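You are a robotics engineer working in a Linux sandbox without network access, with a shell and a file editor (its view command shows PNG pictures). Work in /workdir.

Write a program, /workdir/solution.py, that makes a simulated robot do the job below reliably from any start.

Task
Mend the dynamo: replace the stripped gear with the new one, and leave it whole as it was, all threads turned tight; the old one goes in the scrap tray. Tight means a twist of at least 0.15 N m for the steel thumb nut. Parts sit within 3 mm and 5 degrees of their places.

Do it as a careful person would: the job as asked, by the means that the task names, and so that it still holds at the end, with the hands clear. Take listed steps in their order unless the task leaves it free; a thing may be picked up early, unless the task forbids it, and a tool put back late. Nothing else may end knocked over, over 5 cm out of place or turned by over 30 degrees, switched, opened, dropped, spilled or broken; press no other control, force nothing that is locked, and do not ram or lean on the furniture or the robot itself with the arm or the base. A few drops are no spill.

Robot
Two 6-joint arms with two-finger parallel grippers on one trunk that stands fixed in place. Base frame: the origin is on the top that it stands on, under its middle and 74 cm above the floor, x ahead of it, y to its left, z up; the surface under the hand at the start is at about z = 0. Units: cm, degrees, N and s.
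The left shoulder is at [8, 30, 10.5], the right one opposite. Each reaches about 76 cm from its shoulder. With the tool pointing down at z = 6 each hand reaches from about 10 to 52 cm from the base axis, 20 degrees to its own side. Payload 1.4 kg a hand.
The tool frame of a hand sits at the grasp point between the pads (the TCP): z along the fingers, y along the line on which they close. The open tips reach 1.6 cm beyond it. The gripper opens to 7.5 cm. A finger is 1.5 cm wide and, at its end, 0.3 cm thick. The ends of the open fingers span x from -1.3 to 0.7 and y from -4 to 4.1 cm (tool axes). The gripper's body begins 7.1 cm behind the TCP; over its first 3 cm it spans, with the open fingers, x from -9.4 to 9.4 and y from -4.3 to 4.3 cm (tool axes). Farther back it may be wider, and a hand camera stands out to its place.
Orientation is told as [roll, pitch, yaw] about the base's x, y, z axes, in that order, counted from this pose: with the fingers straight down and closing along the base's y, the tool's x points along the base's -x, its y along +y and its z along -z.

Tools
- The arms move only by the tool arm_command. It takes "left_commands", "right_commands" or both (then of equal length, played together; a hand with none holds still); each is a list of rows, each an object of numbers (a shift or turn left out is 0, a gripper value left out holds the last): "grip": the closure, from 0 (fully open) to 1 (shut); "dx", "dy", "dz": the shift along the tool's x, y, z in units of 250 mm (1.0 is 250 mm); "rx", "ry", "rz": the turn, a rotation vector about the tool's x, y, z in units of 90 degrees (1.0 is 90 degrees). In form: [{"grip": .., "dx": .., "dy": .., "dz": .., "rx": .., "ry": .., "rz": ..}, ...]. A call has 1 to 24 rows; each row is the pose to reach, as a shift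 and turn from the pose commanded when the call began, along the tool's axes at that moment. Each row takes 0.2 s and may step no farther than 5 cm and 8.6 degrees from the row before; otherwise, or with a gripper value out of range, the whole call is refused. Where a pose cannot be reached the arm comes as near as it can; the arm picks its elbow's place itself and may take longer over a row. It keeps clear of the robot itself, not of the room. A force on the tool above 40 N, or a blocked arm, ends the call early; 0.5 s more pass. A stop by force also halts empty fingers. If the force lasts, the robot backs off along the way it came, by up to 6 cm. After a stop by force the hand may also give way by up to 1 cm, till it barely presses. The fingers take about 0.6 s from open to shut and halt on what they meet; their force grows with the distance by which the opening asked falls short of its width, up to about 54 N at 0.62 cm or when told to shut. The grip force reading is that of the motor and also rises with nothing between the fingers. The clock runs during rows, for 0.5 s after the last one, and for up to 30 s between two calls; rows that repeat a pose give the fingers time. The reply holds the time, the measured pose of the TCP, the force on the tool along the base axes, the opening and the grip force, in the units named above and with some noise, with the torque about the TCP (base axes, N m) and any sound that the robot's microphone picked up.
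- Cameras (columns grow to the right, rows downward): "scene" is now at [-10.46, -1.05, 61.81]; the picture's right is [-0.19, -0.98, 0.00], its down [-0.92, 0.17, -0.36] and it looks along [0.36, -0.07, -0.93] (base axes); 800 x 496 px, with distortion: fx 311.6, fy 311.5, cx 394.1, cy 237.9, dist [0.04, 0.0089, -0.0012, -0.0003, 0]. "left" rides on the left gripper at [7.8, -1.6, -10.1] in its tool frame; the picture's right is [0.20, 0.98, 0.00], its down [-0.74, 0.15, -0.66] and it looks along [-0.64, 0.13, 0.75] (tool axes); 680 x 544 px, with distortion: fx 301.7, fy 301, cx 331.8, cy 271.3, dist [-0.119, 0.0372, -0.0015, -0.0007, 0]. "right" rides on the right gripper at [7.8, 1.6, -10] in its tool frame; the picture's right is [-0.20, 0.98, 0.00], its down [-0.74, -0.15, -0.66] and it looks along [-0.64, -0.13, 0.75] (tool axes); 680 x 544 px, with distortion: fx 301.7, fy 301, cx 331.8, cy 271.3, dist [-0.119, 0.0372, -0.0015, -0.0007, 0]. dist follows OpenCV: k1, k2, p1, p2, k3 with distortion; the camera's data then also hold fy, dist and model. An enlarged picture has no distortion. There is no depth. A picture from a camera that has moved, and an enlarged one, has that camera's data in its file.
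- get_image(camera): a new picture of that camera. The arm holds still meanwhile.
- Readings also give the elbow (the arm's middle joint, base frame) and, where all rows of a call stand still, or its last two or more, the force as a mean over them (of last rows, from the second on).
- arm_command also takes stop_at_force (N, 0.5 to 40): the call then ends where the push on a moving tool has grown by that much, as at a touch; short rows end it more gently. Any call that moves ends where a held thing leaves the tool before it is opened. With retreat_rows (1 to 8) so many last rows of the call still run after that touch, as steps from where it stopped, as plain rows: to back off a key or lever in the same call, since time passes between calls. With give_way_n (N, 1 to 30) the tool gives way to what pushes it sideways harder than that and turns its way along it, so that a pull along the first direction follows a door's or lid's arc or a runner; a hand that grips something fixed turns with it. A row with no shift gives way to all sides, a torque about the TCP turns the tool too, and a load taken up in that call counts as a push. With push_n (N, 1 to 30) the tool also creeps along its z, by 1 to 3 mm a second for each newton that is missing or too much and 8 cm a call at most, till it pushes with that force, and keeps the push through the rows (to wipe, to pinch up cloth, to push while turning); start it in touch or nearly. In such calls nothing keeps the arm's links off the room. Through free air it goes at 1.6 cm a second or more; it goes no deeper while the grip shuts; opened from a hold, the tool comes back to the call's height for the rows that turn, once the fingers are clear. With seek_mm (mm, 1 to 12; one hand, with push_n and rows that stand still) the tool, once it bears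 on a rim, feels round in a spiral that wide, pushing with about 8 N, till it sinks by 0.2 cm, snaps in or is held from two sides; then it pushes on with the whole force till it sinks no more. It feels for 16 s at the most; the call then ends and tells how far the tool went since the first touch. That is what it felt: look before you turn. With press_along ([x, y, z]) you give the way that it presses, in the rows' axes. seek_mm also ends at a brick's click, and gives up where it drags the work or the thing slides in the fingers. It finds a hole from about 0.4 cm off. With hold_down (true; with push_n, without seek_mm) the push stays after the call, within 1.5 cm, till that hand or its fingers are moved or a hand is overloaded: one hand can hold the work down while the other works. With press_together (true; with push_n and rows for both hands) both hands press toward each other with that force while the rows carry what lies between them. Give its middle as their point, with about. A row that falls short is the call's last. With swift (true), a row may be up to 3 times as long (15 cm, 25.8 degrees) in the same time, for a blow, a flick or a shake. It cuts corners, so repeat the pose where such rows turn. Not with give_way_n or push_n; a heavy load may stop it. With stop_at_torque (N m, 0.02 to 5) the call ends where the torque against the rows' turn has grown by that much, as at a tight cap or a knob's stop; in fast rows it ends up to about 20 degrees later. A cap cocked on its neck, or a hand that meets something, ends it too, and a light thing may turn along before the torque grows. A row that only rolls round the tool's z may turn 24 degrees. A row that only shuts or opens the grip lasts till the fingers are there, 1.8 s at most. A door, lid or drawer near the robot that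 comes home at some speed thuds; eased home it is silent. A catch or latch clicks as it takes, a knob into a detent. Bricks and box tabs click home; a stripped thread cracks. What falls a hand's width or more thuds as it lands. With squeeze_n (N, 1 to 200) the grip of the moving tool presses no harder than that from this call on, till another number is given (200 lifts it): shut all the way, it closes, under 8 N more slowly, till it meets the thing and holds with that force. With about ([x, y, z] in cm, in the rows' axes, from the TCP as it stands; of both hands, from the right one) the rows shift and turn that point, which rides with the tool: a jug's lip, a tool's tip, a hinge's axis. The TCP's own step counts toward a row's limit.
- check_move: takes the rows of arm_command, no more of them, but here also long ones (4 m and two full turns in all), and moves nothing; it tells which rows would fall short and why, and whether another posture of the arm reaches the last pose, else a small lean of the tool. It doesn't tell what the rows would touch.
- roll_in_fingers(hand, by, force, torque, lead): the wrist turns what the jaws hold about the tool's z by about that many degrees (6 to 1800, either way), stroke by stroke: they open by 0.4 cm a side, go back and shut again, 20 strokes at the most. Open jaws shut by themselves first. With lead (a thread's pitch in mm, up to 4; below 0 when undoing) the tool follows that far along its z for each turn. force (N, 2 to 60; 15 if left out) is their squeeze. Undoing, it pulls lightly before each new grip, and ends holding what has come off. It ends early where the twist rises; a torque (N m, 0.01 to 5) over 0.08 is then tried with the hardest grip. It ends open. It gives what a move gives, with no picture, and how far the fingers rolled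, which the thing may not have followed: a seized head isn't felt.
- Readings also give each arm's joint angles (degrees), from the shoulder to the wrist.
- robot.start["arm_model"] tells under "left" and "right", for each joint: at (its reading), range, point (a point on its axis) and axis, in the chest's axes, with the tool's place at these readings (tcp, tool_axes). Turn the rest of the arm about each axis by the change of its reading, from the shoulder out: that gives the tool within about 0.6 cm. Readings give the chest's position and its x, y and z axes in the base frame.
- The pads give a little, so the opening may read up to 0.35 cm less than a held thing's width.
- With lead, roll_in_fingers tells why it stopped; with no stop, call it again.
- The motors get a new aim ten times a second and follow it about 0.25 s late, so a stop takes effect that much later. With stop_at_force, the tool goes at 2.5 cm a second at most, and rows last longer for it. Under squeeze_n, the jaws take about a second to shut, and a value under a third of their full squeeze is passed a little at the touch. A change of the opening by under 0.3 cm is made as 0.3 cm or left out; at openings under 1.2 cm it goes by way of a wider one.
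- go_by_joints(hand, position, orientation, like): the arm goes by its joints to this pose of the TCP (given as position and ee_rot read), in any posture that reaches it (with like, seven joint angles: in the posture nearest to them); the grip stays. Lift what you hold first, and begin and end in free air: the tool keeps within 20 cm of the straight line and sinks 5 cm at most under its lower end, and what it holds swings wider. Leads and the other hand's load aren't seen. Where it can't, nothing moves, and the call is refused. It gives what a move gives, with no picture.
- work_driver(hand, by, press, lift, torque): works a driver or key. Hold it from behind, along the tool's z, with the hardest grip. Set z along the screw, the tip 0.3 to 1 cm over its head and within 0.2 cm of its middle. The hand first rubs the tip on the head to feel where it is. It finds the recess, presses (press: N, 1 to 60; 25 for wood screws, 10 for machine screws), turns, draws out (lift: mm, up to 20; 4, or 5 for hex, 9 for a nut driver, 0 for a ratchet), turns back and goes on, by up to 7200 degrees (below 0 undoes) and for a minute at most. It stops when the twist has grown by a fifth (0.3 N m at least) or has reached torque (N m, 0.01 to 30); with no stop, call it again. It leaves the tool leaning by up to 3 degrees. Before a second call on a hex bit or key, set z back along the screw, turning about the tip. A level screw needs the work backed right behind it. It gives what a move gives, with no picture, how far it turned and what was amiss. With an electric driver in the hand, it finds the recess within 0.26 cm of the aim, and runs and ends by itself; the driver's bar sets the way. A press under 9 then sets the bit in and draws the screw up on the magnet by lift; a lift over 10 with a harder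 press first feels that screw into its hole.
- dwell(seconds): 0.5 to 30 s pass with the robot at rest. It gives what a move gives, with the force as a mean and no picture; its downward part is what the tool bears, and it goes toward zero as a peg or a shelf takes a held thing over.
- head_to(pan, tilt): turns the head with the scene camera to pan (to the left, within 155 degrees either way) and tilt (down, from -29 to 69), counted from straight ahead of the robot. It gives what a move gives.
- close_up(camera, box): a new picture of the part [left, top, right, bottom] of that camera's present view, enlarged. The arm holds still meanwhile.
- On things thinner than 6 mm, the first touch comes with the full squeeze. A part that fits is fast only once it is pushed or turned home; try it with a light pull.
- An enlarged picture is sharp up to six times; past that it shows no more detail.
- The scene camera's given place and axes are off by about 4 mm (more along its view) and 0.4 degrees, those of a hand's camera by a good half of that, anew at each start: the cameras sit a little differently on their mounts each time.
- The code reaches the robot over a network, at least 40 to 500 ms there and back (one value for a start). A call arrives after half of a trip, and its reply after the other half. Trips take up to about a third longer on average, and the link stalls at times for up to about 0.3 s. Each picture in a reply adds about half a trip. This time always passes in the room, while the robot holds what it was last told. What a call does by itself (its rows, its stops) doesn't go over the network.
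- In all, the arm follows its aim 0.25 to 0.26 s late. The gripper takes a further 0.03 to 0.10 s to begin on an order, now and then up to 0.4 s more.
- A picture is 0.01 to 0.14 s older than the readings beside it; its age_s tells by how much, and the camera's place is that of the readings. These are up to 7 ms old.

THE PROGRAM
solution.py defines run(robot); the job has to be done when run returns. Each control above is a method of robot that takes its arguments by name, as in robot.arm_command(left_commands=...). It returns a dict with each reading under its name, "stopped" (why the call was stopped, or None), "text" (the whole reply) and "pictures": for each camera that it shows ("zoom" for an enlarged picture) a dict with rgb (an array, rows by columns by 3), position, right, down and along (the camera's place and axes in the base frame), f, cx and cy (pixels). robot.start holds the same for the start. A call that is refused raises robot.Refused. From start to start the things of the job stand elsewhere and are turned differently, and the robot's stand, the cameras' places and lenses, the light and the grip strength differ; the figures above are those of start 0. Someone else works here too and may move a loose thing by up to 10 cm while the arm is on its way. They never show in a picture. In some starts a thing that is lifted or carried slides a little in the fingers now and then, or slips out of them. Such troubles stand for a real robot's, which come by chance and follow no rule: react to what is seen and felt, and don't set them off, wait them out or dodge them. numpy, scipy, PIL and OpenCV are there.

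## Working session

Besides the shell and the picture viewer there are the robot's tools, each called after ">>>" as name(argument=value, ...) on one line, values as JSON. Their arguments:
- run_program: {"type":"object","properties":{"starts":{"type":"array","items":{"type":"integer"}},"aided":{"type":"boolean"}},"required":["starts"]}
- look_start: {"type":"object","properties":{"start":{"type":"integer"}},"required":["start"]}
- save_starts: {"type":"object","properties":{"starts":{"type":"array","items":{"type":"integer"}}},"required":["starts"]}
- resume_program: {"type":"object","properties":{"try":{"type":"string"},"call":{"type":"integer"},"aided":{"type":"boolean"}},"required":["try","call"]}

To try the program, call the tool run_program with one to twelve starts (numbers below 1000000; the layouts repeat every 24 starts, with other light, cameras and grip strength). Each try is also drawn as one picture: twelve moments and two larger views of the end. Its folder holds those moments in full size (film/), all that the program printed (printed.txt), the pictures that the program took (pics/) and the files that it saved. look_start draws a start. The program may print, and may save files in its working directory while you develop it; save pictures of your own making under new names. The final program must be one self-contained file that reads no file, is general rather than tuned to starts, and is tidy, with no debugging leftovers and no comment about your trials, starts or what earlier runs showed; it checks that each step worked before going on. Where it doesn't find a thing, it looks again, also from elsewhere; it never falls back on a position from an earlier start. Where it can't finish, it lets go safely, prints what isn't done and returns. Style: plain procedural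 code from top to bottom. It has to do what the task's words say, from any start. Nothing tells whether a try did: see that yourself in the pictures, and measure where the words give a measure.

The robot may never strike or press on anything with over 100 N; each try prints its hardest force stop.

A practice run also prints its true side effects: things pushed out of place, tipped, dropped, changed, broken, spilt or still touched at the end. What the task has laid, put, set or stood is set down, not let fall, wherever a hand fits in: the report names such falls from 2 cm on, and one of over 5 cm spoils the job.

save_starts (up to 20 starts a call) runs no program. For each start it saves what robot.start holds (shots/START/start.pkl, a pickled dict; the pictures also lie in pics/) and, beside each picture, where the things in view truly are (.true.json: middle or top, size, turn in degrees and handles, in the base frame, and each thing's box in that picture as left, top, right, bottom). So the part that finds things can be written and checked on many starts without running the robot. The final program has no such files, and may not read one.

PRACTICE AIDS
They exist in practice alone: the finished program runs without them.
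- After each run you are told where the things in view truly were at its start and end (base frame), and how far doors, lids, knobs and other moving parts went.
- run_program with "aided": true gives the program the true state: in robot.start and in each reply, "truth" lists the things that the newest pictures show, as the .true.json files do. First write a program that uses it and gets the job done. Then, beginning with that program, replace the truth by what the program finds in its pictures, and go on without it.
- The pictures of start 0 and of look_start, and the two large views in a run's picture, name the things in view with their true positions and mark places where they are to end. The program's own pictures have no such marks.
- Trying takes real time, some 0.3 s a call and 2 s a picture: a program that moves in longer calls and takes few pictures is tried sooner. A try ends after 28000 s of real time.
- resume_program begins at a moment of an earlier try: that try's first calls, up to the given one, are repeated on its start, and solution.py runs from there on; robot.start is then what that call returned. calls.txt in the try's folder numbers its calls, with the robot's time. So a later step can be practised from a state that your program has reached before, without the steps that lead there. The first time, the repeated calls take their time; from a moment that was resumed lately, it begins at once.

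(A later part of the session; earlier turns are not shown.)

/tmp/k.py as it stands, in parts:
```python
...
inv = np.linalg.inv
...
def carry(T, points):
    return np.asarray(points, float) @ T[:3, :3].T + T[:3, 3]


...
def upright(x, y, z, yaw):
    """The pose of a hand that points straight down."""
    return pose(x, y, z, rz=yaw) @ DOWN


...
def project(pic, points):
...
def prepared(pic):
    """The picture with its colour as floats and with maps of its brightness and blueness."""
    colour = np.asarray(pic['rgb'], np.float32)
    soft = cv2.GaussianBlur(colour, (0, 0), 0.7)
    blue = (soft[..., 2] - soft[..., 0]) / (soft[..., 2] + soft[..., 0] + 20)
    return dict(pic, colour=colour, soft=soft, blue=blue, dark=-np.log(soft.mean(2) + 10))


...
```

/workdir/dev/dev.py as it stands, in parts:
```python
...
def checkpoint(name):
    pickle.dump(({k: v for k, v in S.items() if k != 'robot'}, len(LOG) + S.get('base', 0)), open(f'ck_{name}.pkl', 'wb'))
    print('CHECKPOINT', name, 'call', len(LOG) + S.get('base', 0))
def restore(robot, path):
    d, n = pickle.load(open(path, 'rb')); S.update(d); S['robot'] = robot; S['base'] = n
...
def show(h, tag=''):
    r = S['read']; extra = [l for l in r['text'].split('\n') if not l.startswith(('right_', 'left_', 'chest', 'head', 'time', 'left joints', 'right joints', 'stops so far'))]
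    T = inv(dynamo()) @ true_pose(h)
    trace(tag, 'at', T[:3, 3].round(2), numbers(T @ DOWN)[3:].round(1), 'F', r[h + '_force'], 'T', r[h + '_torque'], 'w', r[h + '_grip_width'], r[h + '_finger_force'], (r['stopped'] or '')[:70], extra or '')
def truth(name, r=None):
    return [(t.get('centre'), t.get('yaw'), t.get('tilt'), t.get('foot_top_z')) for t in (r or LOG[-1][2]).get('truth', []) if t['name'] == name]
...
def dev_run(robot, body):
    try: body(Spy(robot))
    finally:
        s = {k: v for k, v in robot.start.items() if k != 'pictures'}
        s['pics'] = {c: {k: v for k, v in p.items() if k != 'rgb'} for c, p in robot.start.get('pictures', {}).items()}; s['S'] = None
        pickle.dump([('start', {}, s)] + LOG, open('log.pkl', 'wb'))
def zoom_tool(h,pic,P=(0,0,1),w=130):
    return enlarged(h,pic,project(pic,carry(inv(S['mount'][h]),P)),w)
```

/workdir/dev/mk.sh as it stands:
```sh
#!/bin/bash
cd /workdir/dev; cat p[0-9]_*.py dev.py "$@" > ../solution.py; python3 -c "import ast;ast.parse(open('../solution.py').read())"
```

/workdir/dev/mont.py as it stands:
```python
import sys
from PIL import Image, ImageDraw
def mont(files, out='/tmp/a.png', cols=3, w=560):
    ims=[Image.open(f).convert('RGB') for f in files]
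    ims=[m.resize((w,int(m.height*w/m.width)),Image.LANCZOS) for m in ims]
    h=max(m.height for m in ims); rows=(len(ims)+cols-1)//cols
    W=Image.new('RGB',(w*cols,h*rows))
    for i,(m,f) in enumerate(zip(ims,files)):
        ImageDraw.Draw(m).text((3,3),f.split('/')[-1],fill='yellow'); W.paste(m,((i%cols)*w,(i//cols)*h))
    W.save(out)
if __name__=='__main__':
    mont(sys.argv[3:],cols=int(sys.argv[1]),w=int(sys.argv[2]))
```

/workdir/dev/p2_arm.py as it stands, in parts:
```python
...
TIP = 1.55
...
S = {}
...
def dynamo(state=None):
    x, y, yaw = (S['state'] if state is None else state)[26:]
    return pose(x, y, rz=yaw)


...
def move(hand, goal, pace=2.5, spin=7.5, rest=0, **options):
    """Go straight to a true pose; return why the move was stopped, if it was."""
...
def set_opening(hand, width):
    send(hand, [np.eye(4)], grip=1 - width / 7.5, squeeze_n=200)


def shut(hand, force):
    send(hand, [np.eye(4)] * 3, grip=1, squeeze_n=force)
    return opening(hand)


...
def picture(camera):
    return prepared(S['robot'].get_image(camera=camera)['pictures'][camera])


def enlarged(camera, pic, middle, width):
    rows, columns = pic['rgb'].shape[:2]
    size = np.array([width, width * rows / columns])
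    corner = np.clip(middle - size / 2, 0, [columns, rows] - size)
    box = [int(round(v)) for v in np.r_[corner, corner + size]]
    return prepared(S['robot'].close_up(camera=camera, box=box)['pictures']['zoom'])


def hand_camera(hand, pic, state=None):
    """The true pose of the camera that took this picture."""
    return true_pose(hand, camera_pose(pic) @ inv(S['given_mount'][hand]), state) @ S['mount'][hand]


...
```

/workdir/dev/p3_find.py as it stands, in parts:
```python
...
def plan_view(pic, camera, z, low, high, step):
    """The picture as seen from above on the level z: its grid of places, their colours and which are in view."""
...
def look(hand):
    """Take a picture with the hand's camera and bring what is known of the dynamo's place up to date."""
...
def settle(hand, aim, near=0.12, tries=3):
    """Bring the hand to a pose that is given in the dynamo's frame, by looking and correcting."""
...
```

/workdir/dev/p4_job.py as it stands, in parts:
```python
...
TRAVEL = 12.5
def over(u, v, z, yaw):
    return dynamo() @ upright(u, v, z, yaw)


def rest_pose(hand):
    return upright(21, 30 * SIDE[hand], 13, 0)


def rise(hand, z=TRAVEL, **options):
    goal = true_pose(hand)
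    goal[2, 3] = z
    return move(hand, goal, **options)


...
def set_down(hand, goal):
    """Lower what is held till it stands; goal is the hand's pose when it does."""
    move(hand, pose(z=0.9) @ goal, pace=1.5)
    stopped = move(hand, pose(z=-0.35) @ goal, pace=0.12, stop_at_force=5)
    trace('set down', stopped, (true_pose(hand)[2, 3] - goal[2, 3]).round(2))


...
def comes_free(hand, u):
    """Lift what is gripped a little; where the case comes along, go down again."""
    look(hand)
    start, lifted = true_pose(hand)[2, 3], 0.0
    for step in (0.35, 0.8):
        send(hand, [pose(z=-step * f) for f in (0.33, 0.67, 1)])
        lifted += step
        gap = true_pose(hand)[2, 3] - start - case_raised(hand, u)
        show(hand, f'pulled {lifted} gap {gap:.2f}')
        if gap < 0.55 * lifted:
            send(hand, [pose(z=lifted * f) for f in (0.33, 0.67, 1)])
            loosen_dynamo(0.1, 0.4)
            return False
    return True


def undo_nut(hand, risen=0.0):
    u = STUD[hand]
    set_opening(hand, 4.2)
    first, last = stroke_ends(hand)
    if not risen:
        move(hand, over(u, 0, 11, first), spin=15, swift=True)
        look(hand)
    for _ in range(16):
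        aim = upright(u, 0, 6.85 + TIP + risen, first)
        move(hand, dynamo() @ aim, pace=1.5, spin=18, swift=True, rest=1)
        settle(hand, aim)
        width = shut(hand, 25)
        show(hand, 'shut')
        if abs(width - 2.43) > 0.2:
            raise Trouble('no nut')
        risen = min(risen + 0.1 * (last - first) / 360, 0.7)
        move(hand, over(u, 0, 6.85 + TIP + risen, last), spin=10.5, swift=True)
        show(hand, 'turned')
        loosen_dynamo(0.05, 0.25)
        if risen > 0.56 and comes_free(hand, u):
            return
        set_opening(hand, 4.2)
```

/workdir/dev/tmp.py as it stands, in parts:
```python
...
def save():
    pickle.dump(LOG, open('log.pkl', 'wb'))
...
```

>>> resume_program(try="runs/013_start0", call=93, aided=true)

```text
start 0: the program ran to its end; ended at 521 s after 158 calls; force stops 0; side effects: none; picture: runs/014_start0/film.png
truly, at the start (base frame, cm): dynamo case middle [19.1, 4.2, 3.6], turned -77.0 degrees; large gear middle [18.4, 7.7, 5.7], turned -77.0 degrees; new gear middle [21.0, 31.0, 1.3], turned 90.0 degrees; cover bar middle [19.1, 4.2, 6.2], turned -77.0 degrees; steel thumb nut middle [16.9, 14.0, 7.2], turned -77.0 degrees; steel thumb nut middle [21.3, -5.5, 7.2], turned -77.0 degrees; hand knob middle [18.4, 7.7, 7.8], turned -77.0 degrees; stripped gear middle [19.6, 2.8, 4.9], turned -68.0 degrees; scrap tray inside top [21.4, -21.1, 0.4], turned -90.0 degrees; spares tray middle [21.0, 31.0, 0.6], turned -90.0 degrees; scrap tray middle [21.4, -21.1, 1.2], turned -90.0 degrees; dynamo leaflet middle [39.5, 0.1, 13.3], turned -91.0 degrees; tape measure middle [65.0, -43.0, 3.3], turned -70.0 degrees; offcut bin middle [62.0, -58.0, 6.3], turned -90.0 degrees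; orange t-shirt middle [28.9, 64.7, 3.1], its own corners (two of the hem, then the upper outer ends) [[32.1, 65.8, 0.9], [29.5, 66.5, 0.1], [23.1, 73.3, 0.1], [31.6, 54.7, 0.2]], the middle of its top edge [24.5, 63.0, 0.2], 21% lying open; magnifying glass middle [63.0, 66.0, 0.9], turned -65.0 degrees
truly, at the end (base frame, cm): dynamo case middle [19.3, 4.3, 3.6], turned -77.0 degrees; large gear middle [18.5, 7.7, 5.7], turned -77.0 degrees; new gear middle [21.0, 31.0, 1.3], turned 90.0 degrees; cover bar middle [19.2, 4.3, 6.2], turned -77.0 degrees; steel thumb nut middle [20.8, 15.0, 4.5], turned -77.0 degrees; steel thumb nut middle [25.0, -4.6, 4.5], turned -31.0 degrees; hand knob middle [15.3, 47.1, 1.1], turned 41.0 degrees; stripped gear middle [19.7, 2.8, 4.9], turned -68.0 degrees; scrap tray inside top [21.4, -21.1, 0.4], turned -90.0 degrees; spares tray middle [21.0, 31.0, 0.6], turned -90.0 degrees; scrap tray middle [21.4, -21.1, 1.2], turned -90.0 degrees; dynamo leaflet middle [39.5, 0.1, 13.3], turned -91.0 degrees; orange t-shirt middle [28.9, 64.7, 3.1], its own corners (two of the hem, then the upper outer ends) [[32.1, 65.8, 0.9], [29.5, 66.5, 0.1], [23.1, 73.3, 0.1], [31.6, 54.7, 0.2]], the middle of its top edge [24.5, 63.0, 0.2], 21% lying open
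8  9.43] [   0.     0.3 -101.7] F [-0.9, -1.2, -2.4] T [0.01, -0.03, -0.02] w 2.46 21.0  
[212 447s w919]   settle [-0.06 -0.01 -0.01 -0.2  -0.16  0.14]
[213 450s w923] shut at [ 9.95 -0.05  9.08] [-0.3  0.2 19.4] F [0.2, 0.2, -0.9] T [-0.03, 0.04, 0.02] w 2.43 20.4  
[214 456s w936] turned at [10.06  0.    9.13] [  -0.     0.3 -102.3] F [-2.5, -0.7, 4.0] T [-0.06, 0.0, -0.06] w 2.43 21.4  
[215 456s w937] case right 55 surprise 0.8 [ 0.08 -0.08 -0.04  0.11 -0.05  0.23]
[217 458s w943] raised 57 [9.98 0.   0.05]
[217 458s w943] pulled 0.35 gap 0.16 at [ 9.98 -0.04  9.37] [  -0.1    0.3 -102.1] F [0.3, 2.9, -1.2] T [-0.03, -0.03, -0.02] w 2.43 21.1  
[221 465s w953]   settle [ 0.09 -0.13 -0.05 -0.12  0.27 -0.35]
[223 470s w958] shut at [ 9.99 -0.04  9.09] [ 0.2  0.1 19.5] F [-0.6, -2.2, 1.2] T [0.05, -0.03, 0.01] w 2.43 21.6  
[224 476s w970] turned at [10.03 -0.07  9.17] [   0.3    0.4 -102.1] F [-2.9, -1.3, 2.7] T [0.0, 0.05, -0.05] w 2.43 21.3  
[225 476s w972] case right 58 surprise 0.9 [ 0.05 -0.08 -0.06  0.14 -0.06  0.26]
[227 478s w978] raised 57 [ 9.98 -0.    0.05]
[227 478s w978] pulled 0.35 gap 0.17 at [ 9.93 -0.12  9.41] [   0.1    0.4 -102. ] F [-2.2, -3.5, -2.7] T [0.03, -0.02, -0.06] w 2.43 21.1  
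[231 485s w987]   settle [ 0.03 -0.06 -0.08 -0.34 -0.06 -0.23]
[232 488s w990] shut at [10.05  0.05  9.  ] [-0.4 -0.  19. ] F [-1.5, -1.7, -0.4] T [0.02, -0.03, 0.02] w 2.46 21.3  
[233 494s w1001] turned at [10.04 -0.04  9.11] [  -0.     0.1 -102.3] F [0.1, 3.0, 2.3] T [-0.05, 0.0, -0.03] w 2.46 21.5  
[234 494s w1003] case right 57 surprise 0.9 [ 0.05 -0.08 -0.06  0.17 -0.    0.23]
[236 496s w1008] raised 56 [9.99 0.01 0.03]
[236 496s w1008] pulled 0.35 gap 0.20 at [ 9.92 -0.11  9.37] [  -0.2    0.1 -102. ] F [-1.6, 0.6, -2.5] T [-0.02, 0.03, -0.04] w 2.46 21.0  
[238 498s w1012] raised 56 [9.98 0.   0.04]
[238 498s w1012] pulled 1.15 gap 1.03 at [ 9.84 -0.06 10.21] [  -0.4    0.2 -101.9] F [-0.5, 1.0, -1.7] T [0.03, 0.01, -0.01] w 2.46 21.4  
[([20.8, 15.0, 4.5], -77.0, 0, [3.8, 5.3]), ([21.6, -5.4, 8.8], 137.0, 0, [8.1, 9.6])] [([19.3, 4.3, 3.6], -77.0, 0, [0.0, 7.1])]
CHECKPOINT off_right call 239
[244 512s w1030] set down stopped in row 11 (right hand): the force on the tool changed by as much as was asked; the commanded pose now lies on the row's line, as far along as the tool got -0.0
[([20.8, 15.0, 4.5], -77.0, 0, [3.8, 5.3]), ([25.0, -4.6, 4.5], -31.0, 0, [3.8, 5.3])] [([19.3, 4.3, 3.6], -77.0, 0, [0.0, 7.1])]
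CHECKPOINT nut_right call 251
```

```bash
cd /workdir; grep -v -e ' shut at' -e 'turned at' runs/014_start0/printed.txt | cut -c1-190
```

```text
[96 197s w361]   settle [ 0.02 -0.06  0.04 -0.13  0.22  0.25]
[101 208s w385] raised 79 [-9.95  0.    0.04]
[101 208s w385] pulled 0.35 gap 0.21 at [-10.21  -0.02   9.21] [ -0.1   0.1 148.3] F [0.2, -0.5, -1.2] T [-0.05, 0.01, -0.02] w 2.43 21.2  
[103 210s w390] raised 78 [-9.93 -0.01  0.06]
[103 210s w390] pulled 1.15 gap 0.98 at [-10.3   -0.08   9.99] [  0.1   0.3 148.3] F [-1.0, -0.1, -2.4] T [-0.08, 0.04, -0.03] w 2.43 21.3  
[([17.0, 14.4, 8.8], -19.0, 1, [8.1, 9.5]), ([21.3, -5.4, 7.2], -78.0, 0, [6.4, 7.9])] [([19.2, 4.3, 3.6], -78.0, 0, [0.0, 7.1])]
CHECKPOINT off_left call 104
[109 221s w410] set down stopped in row 12 (left hand): the force on the tool changed by as much as was asked; the commanded pose now lies on the row's line, as far along as the tool got -0.
[([20.8, 15.0, 4.5], -77.0, 0, [3.8, 5.3]), ([21.3, -5.4, 7.2], -78.0, 0, [6.4, 7.9])] [([19.2, 4.3, 3.6], -78.0, 0, [0.0, 7.1])]
CHECKPOINT nut_left call 116
[121 235s w429]   settle [ 0.08 -0.14  0.1   0.13 -0.03 -0.15]
[127 251s w454]   settle [-0.04  0.01 -0.08 -0.35 -0.12 -0.04]
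[132 265s w480]   settle [ 0.   -0.11  0.03  0.09  0.03  0.03]
[137 279s w508]   settle [-0.1  -0.06 -0.07 -0.03 -0.09  0.72]
[143 294s w541]   settle [ 0.03  0.02 -0.01 -0.02  0.12 -0.37]
[148 308s w572]   settle [-0.09 -0.04 -0.03  0.06 -0.14  0.42]
[153 322s w599]   settle [-0.03 -0.04 -0.01 -0.25 -0.14  0.36]
[158 337s w632]   settle [-0.01  0.04 -0.04  0.3  -0.1  -0.06]
[163 350s w666]   settle [-0.   -0.01 -0.11 -0.22  0.28 -0.21]
[166 359s w691] case right 54 surprise 1.1 [ 0.07 -0.11 -0.09  0.2  -0.09  0.23]
[168 361s w699] raised 55 [ 9.98 -0.06  0.13]
[168 361s w699] pulled 0.35 gap -0.05 at [ 9.88 -0.19  9.12] [  -0.3   -0.1 -102.1] F [-1.1, -3.1, -7.3] T [-0.03, -0.16, -0.03] w 2.43 21.6  
[172 369s w715]   settle [ 0.12 -0.13 -0.13 -0.23  0.26  0.2 ]
[176 379s w744] case right 58 surprise 0.8 [ 0.01 -0.04 -0.03  0.15  0.04  0.18]
[178 381s w752] raised 57 [9.98 0.05 0.05]
[178 381s w752] pulled 0.35 gap 0.10 at [ 9.95 -0.13  9.3 ] [  -0.1    0.2 -101.7] F [-0.3, 0.8, -2.1] T [0.03, 0.0, 0.0] w 2.46 21.5  
[182 388s w768]   settle [ 0.14 -0.13 -0.14  0.27  0.17 -0.31]
[186 399s w795] case right 56 surprise 0.7 [ 0.01 -0.05 -0.05  0.13  0.02  0.16]
[188 401s w802] raised 57 [10.   -0.02  0.04]
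[188 401s w802] pulled 0.35 gap 0.19 at [ 9.93 -0.05  9.39] [   0.2   -0.1 -102. ] F [0.5, -0.4, -2.7] T [0.01, 0.0, 0.01] w 2.43 26.2  
[192 408s w819]   settle [ 0.07 -0.03 -0.02 -0.2  -0.08 -0.21]
[195 417s w838] case right 58 surprise 0.9 [ 0.08 -0.09 -0.07  0.13 -0.01  0.21]
[197 419s w845] raised 59 [9.95 0.04 0.06]
[197 419s w845] pulled 0.35 gap 0.05 at [ 9.9  -0.15  9.32] [  -0.3    0.3 -101.8] F [-1.4, 0.9, -1.6] T [0.01, -0.05, -0.03] w 2.43 20.6  
[201 427s w864]   settle [ 0.08 -0.23 -0.21  0.21  0.1  -0.36]
[203 429s w868]   settle [ 0.09 -0.01  0.04  0.32  0.14 -0.24]
[206 437s w899] case right 58 surprise 0.7 [ 0.04 -0.05 -0.02  0.12  0.01  0.22]
[208 440s w907] raised 58 [9.99 0.05 0.02]
[208 440s w907] pulled 0.35 gap 0.16 at [ 9.95 -0.08  9.43] [   0.     0.3 -101.7] F [-0.9, -1.2, -2.4] T [0.01, -0.03, -0.02] w 2.46 21.0  
[212 447s w919]   settle [-0.06 -0.01 -0.01 -0.2  -0.16  0.14]
[215 456s w937] case right 55 surprise 0.8 [ 0.08 -0.08 -0.04  0.11 -0.05  0.23]
[217 458s w943] raised 57 [9.98 0.   0.05]
[217 458s w943] pulled 0.35 gap 0.16 at [ 9.98 -0.04  9.37] [  -0.1    0.3 -102.1] F [0.3, 2.9, -1.2] T [-0.03, -0.03, -0.02] w 2.43 21.1  
[221 465s w953]   settle [ 0.09 -0.13 -0.05 -0.12  0.27 -0.35]
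[225 476s w972] case right 58 surprise 0.9 [ 0.05 -0.08 -0.06  0.14 -0.06  0.26]
[227 478s w978] raised 57 [ 9.98 -0.    0.05]
[227 478s w978] pulled 0.35 gap 0.17 at [ 9.93 -0.12  9.41] [   0.1    0.4 -102. ] F [-2.2, -3.5, -2.7] T [0.03, -0.02, -0.06] w 2.43 21.1  
[231 485s w987]   settle [ 0.03 -0.06 -0.08 -0.34 -0.06 -0.23]
[234 494s w1003] case right 57 surprise 0.9 [ 0.05 -0.08 -0.06  0.17 -0.    0.23]
[236 496s w1008] raised 56 [9.99 0.01 0.03]
[236 496s w1008] pulled 0.35 gap 0.20 at [ 9.92 -0.11  9.37] [  -0.2    0.1 -102. ] F [-1.6, 0.6, -2.5] T [-0.02, 0.03, -0.04] w 2.46 21.0  
[238 498s w1012] raised 56 [9.98 0.   0.04]
[238 498s w1012] pulled 1.15 gap 1.03 at [ 9.84 -0.06 10.21] [  -0.4    0.2 -101.9] F [-0.5, 1.0, -1.7] T [0.03, 0.01, -0.01] w 2.46 21.4  
[([20.8, 15.0, 4.5], -77.0, 0, [3.8, 5.3]), ([21.6, -5.4, 8.8], 137.0, 0, [8.1, 9.6])] [([19.3, 4.3, 3.6], -77.0, 0, [0.0, 7.1])]
CHECKPOINT off_right call 239
[244 512s w1030] set down stopped in row 11 (right hand): the force on the tool changed by as much as was asked; the commanded pose now lies on the row's line, as far along as the tool got -
[([20.8, 15.0, 4.5], -77.0, 0, [3.8, 5.3]), ([25.0, -4.6, 4.5], -31.0, 0, [3.8, 5.3])] [([19.3, 4.3, 3.6], -77.0, 0, [0.0, 7.1])]
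CHECKPOINT nut_right call 251
```

```bash
cd /workdir/dev; python3 - <<'E'
s=open('p4_job.py').read()
s=s.replace("for step in (0.35, 0.8):","for step in (0.6, 0.6):").replace("if gap < 0.55 * lifted:","if gap < 0.4 * lifted:").replace("risen > 0.56","risen > 0.61")
open('p4_job.py','w').write(s)
E
cat > e12.py <<'E'
def zoom_at(h,pic,P,w):
    return enlarged(h,pic,project(pic,carry(inv(hand_camera(h,pic))@dynamo(),P)),w)
def body(robot):
    restore(robot,'/workdir/runs/014_start0/ck_nut_right.pkl')
    h='left'
    set_opening(h,5)
    move(h,over(-3,0,TRAVEL,0)); look(h); move(h,over(0,0,10,0)); pic=look(h); zoom_at(h,pic,(-3.5,0,6.8),113)
    aim=upright(0,0,5.85+TIP,0); move(h,dynamo()@aim,pace=1); settle(h,aim)
    shut(h,40); show(h,'shut'); pic=look(h); show(h); zoom_at(h,pic,(-3.5,0,6.8),113); zoom_at(h,pic,(10,0,6.8),113)
    for z in (8.2,9.0,9.8):
        move(h,over(0,0,z,0),pace=0.3); pic=look(h); show(h,'lift'); print(truth('cover bar'),truth('dynamo case'))
    zoom_at(h,pic,(-3.5,0,7.8),130); zoom_at(h,pic,(10,0,7.8),113)
    rise(h,11); checkpoint('bar_up')
    move(h,upright(24,28,11,-30)); move(h,upright(26,42,11,0)); picture(h); print(truth('cover bar'))
    set_down(h,upright(26,42,TIP,0)); show(h); picture(h); set_opening(h,5); rise(h,6); picture(h); rise(h); picture(h); print(truth('cover bar'))
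    move(h,rest_pose(h)); pic=picture(h); print(truth('new gear'))
    move(h,upright(21,31,6,0)); pic=picture(h); zoom_tool(h,pic,(0,0,4.5),130); move(h,rest_pose(h))
    for u,z,yaw in ((1.5,TRAVEL,0),(6,11,0),(1.5,10,90)):
        move(h,over(u,0,z,yaw)); pic=look(h); zoom_at(h,pic,(1.5,0,5),200); zoom_at(h,pic,(-3.5,0,6),130)
    move(h,rest_pose(h))
    checkpoint('bar_off')
def run(robot): dev_run(robot,body)
E
./mk.sh e12.py
```

```text
(no output)
```

>>> resume_program(try="runs/014_start0", call=251, aided=true)

```text
start 0: the program ran to its end; ended at 586 s after 52 calls; force stops 0; side effects: none; picture: runs/015_start0/film.png
truly, at the start (base frame, cm): dynamo case middle [19.1, 4.2, 3.6], turned -77.0 degrees; large gear middle [18.4, 7.7, 5.7], turned -77.0 degrees; new gear middle [21.0, 31.0, 1.3], turned 90.0 degrees; cover bar middle [19.1, 4.2, 6.2], turned -77.0 degrees; steel thumb nut middle [16.9, 14.0, 7.2], turned -77.0 degrees; steel thumb nut middle [21.3, -5.5, 7.2], turned -77.0 degrees; hand knob middle [18.4, 7.7, 7.8], turned -77.0 degrees; stripped gear middle [19.6, 2.8, 4.9], turned -68.0 degrees; scrap tray inside top [21.4, -21.1, 0.4], turned -90.0 degrees; spares tray middle [21.0, 31.0, 0.6], turned -90.0 degrees; scrap tray middle [21.4, -21.1, 1.2], turned -90.0 degrees; dynamo leaflet middle [39.5, 0.1, 13.3], turned -91.0 degrees; tape measure middle [65.0, -43.0, 3.3], turned -70.0 degrees; offcut bin middle [62.0, -58.0, 6.3], turned -90.0 degrees; orange t-shirt middle [28.9, 64.7, 3.1], its own corners (two of the hem, then the upper outer ends) [[32.1, 65.8, 0.9], [29.5, 66.5, 0.1], [23.1, 73.3, 0.1], [31.6, 54.7, 0.2]], the middle of its top edge [24.5, 63.0, 0.2], 21% lying open; magnifying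 glass middle [63.0, 66.0, 0.9], turned -65.0 degrees
truly, at the end (base frame, cm): dynamo case middle [19.3, 4.3, 3.6], turned -77.0 degrees; large gear middle [18.5, 7.7, 5.7], turned -77.0 degrees; small gear middle [20.3, -0.2, 4.9], turned -77.0 degrees; new gear middle [21.0, 31.0, 1.3], turned 90.0 degrees; cover bar middle [26.6, 42.3, 0.3], turned 0.0 degrees; steel thumb nut middle [20.8, 15.0, 4.5], turned -77.0 degrees; steel thumb nut middle [25.0, -4.6, 4.5], turned -31.0 degrees; hand knob middle [15.3, 47.1, 1.1], turned 41.0 degrees; stripped gear middle [19.7, 2.8, 4.9], turned -68.0 degrees; scrap tray inside top [21.4, -21.1, 0.4], turned -90.0 degrees; spares tray middle [21.0, 31.0, 0.6], turned -90.0 degrees; scrap tray middle [21.4, -21.1, 1.2], turned -90.0 degrees; dynamo leaflet middle [39.5, 0.1, 13.3], turned -91.0 degrees; orange t-shirt middle [28.9, 64.7, 3.1], its own corners (two of the hem, then the upper outer ends) [[32.1, 65.8, 0.9], [29.5, 66.5, 0.1], [23.1, 73.3, 0.1], [31.6, 54.7, 0.2]], the middle of its top edge [24.5, 63.0, 0.2], 21% lying open
[259 530s w485]   settle [ 0.12 -0.07  0.18  0.12 -0.06 -0.03]
[261 534s w488] shut at [-0.02 -0.02  7.33] [ 0.  -0.3  0.4] F [0.0, -1.1, -0.1] T [0.01, 0.03, -0.02] w 3.14 31.6  
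[262 534s w490]  at [-0.01 -0.09  7.3 ] [-0.  -0.2  0.3] F [0.0, -1.1, -0.1] T [0.01, 0.03, -0.02] w 3.14 31.6  
[266 538s w496] lift at [ 0.   -0.05  8.  ] [-0.1 -0.2  0.2] F [-1.4, 1.7, -1.9] T [-0.02, 0.0, -0.05] w 3.14 32.2  
[([19.3, 4.3, 6.9], -77.0, 0, [6.7, 7.2])] [([19.3, 4.3, 3.6], -77.0, 0, [0.0, 7.1])]
[268 540s w499] lift at [ 0.09 -0.03  9.04] [-0.1  0.1 -0.2] F [0.2, -0.7, -4.5] T [-0.07, 0.01, 0.02] w 3.14 32.7  
[([19.4, 4.2, 7.9], -78.0, 0, [7.7, 8.2])] [([19.3, 4.3, 3.6], -77.0, 0, [0.0, 7.1])]
[270 542s w502] lift at [-0.   -0.03  9.76] [-0.1  0.1 -0.2] F [0.1, -0.2, -5.0] T [-0.08, -0.01, -0.01] w 3.14 32.8  
[([19.4, 4.3, 8.7], -78.0, 0, [8.4, 9.0])] [([19.3, 4.3, 3.6], -77.0, 0, [0.0, 7.1])]
CHECKPOINT bar_up call 273
[([26.5, 42.3, 9.9], 0.0, 0, [9.6, 10.1])]
[278 556s w519] set down stopped in row 9 (left hand): the force on the tool changed by as much as was asked; the commanded pose now lies on the row's line, as far along as the tool got 0.19
[278 556s w519]  at [-35.29  15.15   1.74] [-0.1  0.  78. ] F [0.2, -0.6, 0.7] T [0.04, 0.01, 0.01] w 3.14 32.1 stopped in row 9 (left hand): the force on the tool changed by as much ["stopped in row 9 (left hand): the force on the tool changed by as much as was asked; the commanded pose now lies on the row's line, as far along as the tool got"]
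[([26.6, 42.3, 0.3], 0.0, 0, [0.0, 0.5])]
[([21.0, 31.0, 1.3], 90.0, 0, [0.4, 2.2])]
CHECKPOINT bar_off call 303
```

```bash
cd /workdir; ls runs/015_start0/pics | grep png | tr '\n' ' '
```

```text
302_left.png 304_left.png 305_zoom.png 307_left.png 311_left.png 312_zoom.png 313_zoom.png 315_left.png 317_left.png 319_left.png 320_zoom.png 321_zoom.png 325_left.png 328_left.png 331_left.png 333_left.png 336_left.png 338_left.png 339_zoom.png 342_left.png 343_zoom.png 344_zoom.png 346_left.png 347_zoom.png 348_zoom.png 350_left.png 351_zoom.png 352_zoom.png 
```

```bash
cd /workdir; rm -f /tmp/a.png /tmp/b.png; P=runs/015_start0/pics; python3 dev/mont.py 3 540 $P/{333_left,338_left,339_zoom,342_left,343_zoom,344_zoom,347_zoom,351_zoom,352_zoom}.png; mv /tmp/a.png /tmp/b.png;  python3 dev/mont.py 3 540 $P/{311_left,312_zoom,313_zoom,319_left,320_zoom,321_zoom,325_left,328_left,331_left}.png
```

```text
(no output)
```

View /tmp/a.png

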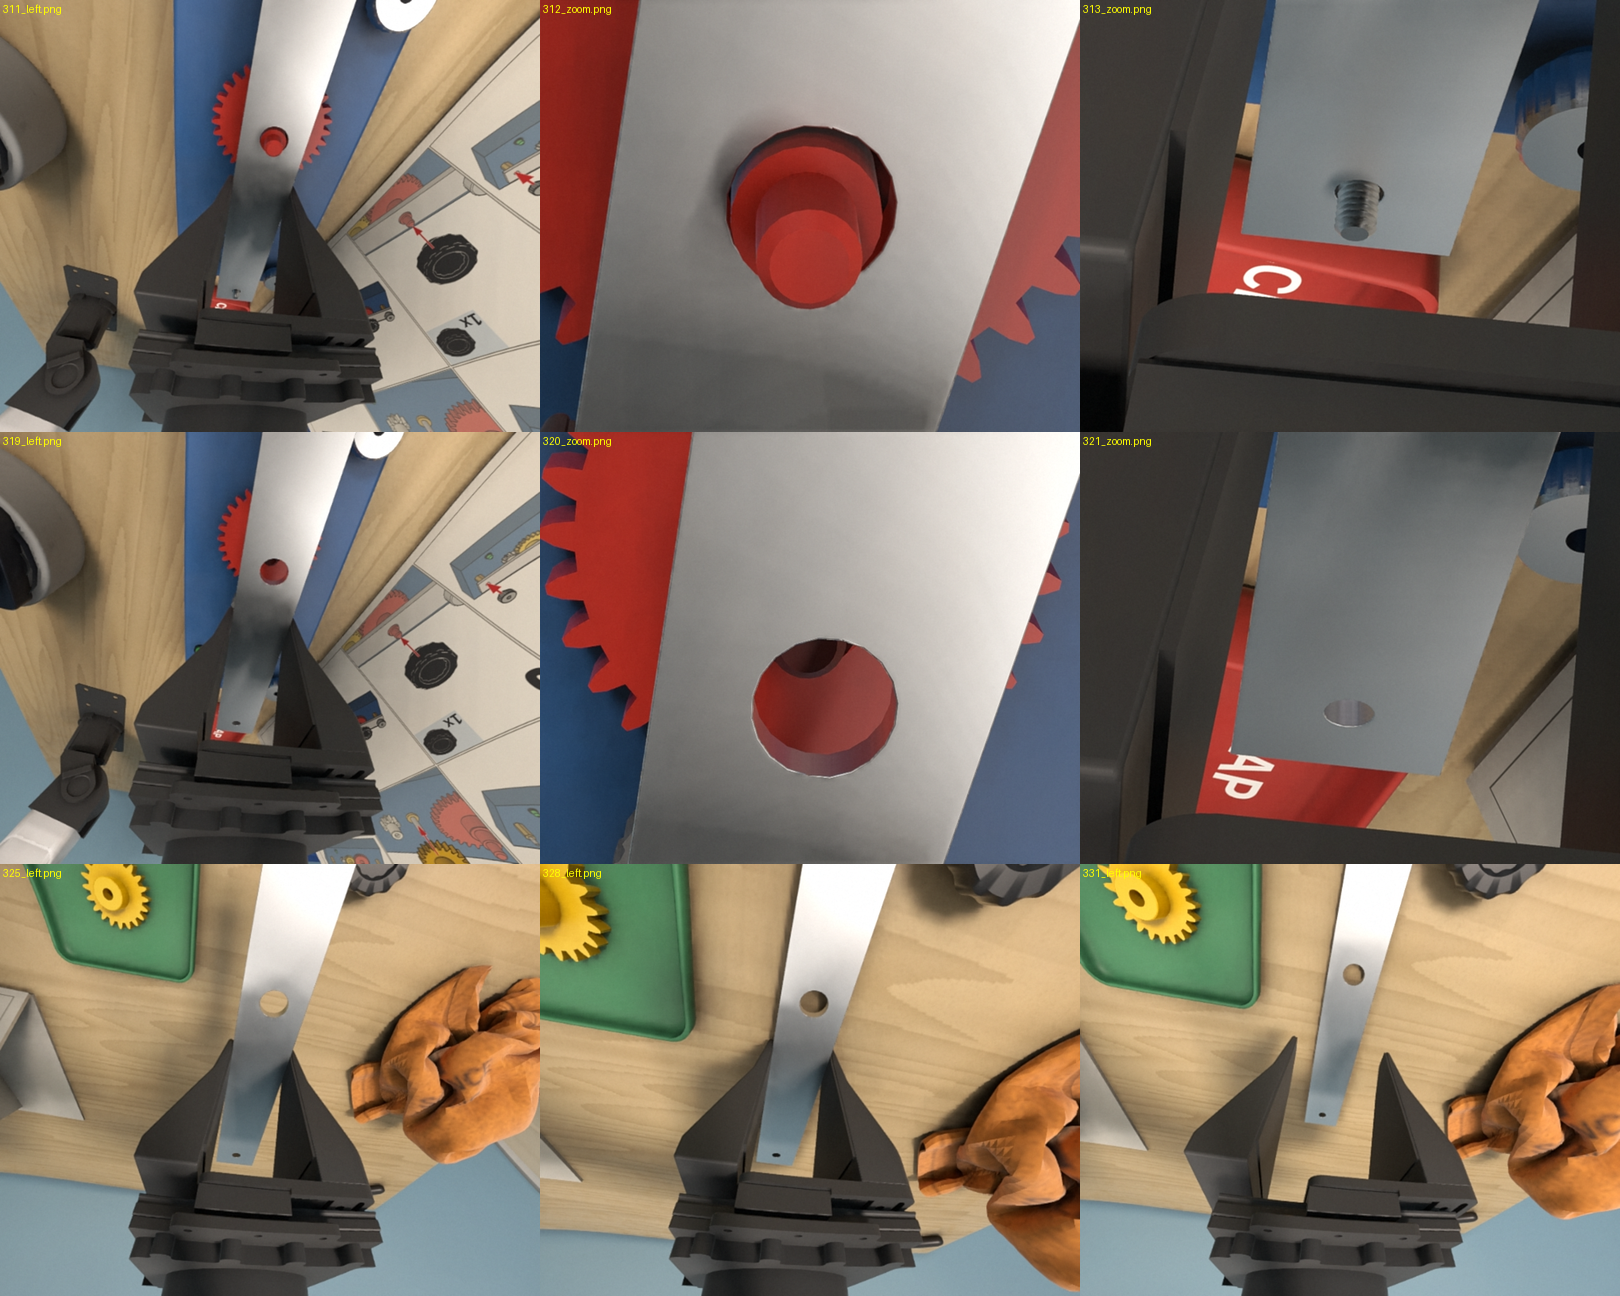

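View /tmp/b.png

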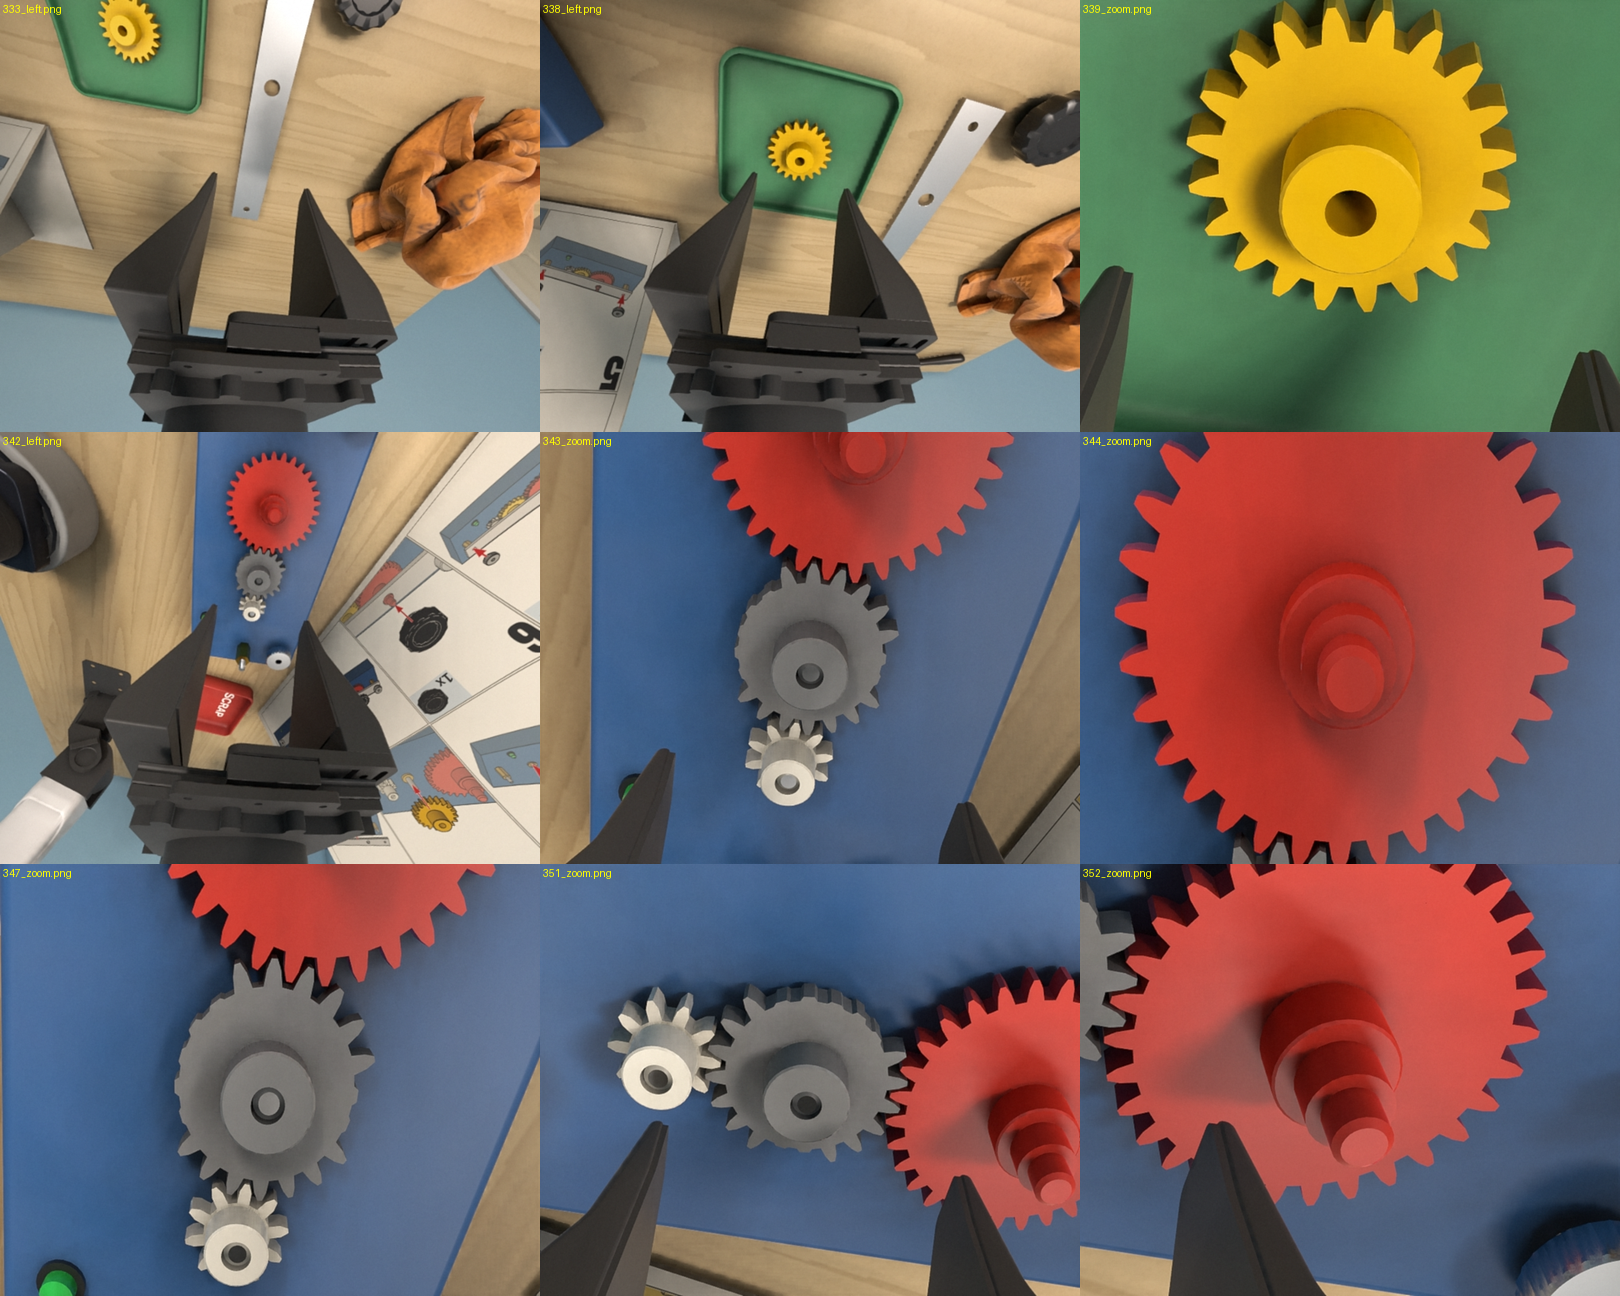

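```bash
cd /workdir/dev; cat > o.py <<'E'
import glob as _g
for _f in sorted(_g.glob('/workdir/dev/p[0-9]_*.py')): exec(open(_f).read())
import pickle, json, glob, copy
from PIL import Image, ImageDraw
np.set_printoptions(linewidth=200, suppress=True, precision=3)
def trace(*a): print(*a)
def load(d):
    """dict name -> pic with S snapshot, hand"""
    d='/workdir/runs/'+d
    L = pickle.load(open(d + '/log.pkl', 'rb')); out = {}; last=None
    files = {c: sorted(glob.glob(f'{d}/pics/*_{c}.png'),key=lambda f:int(f.split('/')[-1].split('_')[0])) for c in ('left', 'right', 'scene', 'zoom')}
    n={c:sum(c in e['pics'] for _,_,e in L) for c in files}
    for c in files: files[c]=files[c][len(files[c])-n[c]:] if n[c]<=len(files[c]) else [None]*(n[c]-len(files[c]))+files[c]
    base=next((e['S'].get('base',0) for _,_,e in L if e.get('S')),0)
    for i, (k, a, e) in enumerate(L):
        for c, p in e['pics'].items():
            f = files[c].pop(0)
            if f is None or e['S'] is None: continue
            p = dict(p); p['file']=f; p['name'] = f.split('/')[-1][:-4]; p['hand'] = a.get('camera', c); p['S']=e['S']; p['call']=i+base; p['truth']=e.get('truth')
            out[p['name']]=p
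    return out
def use(p):
    S.clear(); S.update(copy.deepcopy(p['S']))
    return prepared(dict(p, rgb=np.array(Image.open(p['file']).convert('RGB'))))
def overlay(pic, sets, z=1):
    m = Image.fromarray(pic['rgb']).resize((pic['rgb'].shape[1] * z, pic['rgb'].shape[0] * z), Image.BICUBIC); d = ImageDraw.Draw(m)
    for px, col in sets:
        for x, y in (np.asarray(px).reshape(-1, 2) + 0.5) * z - 0.5: d.rectangle([x - 0.6, y - 0.6, x + 0.6, y + 0.6], fill=col)
    d.text((3,3),pic.get('name',''),fill='yellow')
    return m
def sheet(ims, cols=3, out='/tmp/a.png', w=None):
    if w: ims=[m.resize((w,int(m.height*w/m.width)),Image.LANCZOS) for m in ims]
    w=max(m.width for m in ims); h=max(m.height for m in ims); W=Image.new('RGB',(w*cols,h*((len(ims)+cols-1)//cols)))
    for i,m in enumerate(ims): W.paste(m,((i%cols)*w,(i//cols)*h))
    W.save(out)
def ortho(pic,cam,z,c,half,n=500,tick=0.5):
    g,col,seen=plan_view(pic,cam,z,np.array(c)-half,np.array(c)+half,2*half/n)
    m=Image.fromarray(np.uint8(col*seen[...,None]).transpose(1,0,2)[::-1]); d=ImageDraw.Draw(m)
    for t in np.arange(-np.floor(half/tick),np.floor(half/tick)+1)*tick:
        p=(t+half)/2/half*n; d.line([p,n/2-3,p,n/2+3],fill='cyan'); d.line([n/2-3,p,n/2+3,p],fill='cyan')
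    d.text((3,3),f"{pic['name']} z={z}",fill='yellow'); return m
E
cat > t7.py <<'E'
exec(open('/workdir/dev/o.py').read())
R=load('015_start0'); ims=[]
for n in ('343_zoom','347_zoom','351_zoom'):
    p=use(R[n]); cam=inv(dynamo())@hand_camera('left',p)
    ims.append(ortho(p,cam,4.6,(1.5,0),4))
for n in ('343_zoom','347_zoom','351_zoom'):
    p=use(R[n]); cam=inv(dynamo())@hand_camera('left',p)
    ims.append(ortho(p,cam,5.8,(1.5,0),1.5,tick=0.1))
p=use(R['339_zoom']); cam=hand_camera('left',p); ims.append(ortho(p,cam,1.0,(21,31),2.5)); ims.append(ortho(p,cam,2.2,(21,31),2.5))
p=use(R['312_zoom']); cam=inv(dynamo())@hand_camera('left',p); ims.append(ortho(p,cam,6.45,(-3.5,0),2,tick=0.1))
sheet(ims)
E
rm -f /tmp/a.png; python3 t7.py
```

```text
(no output)
```

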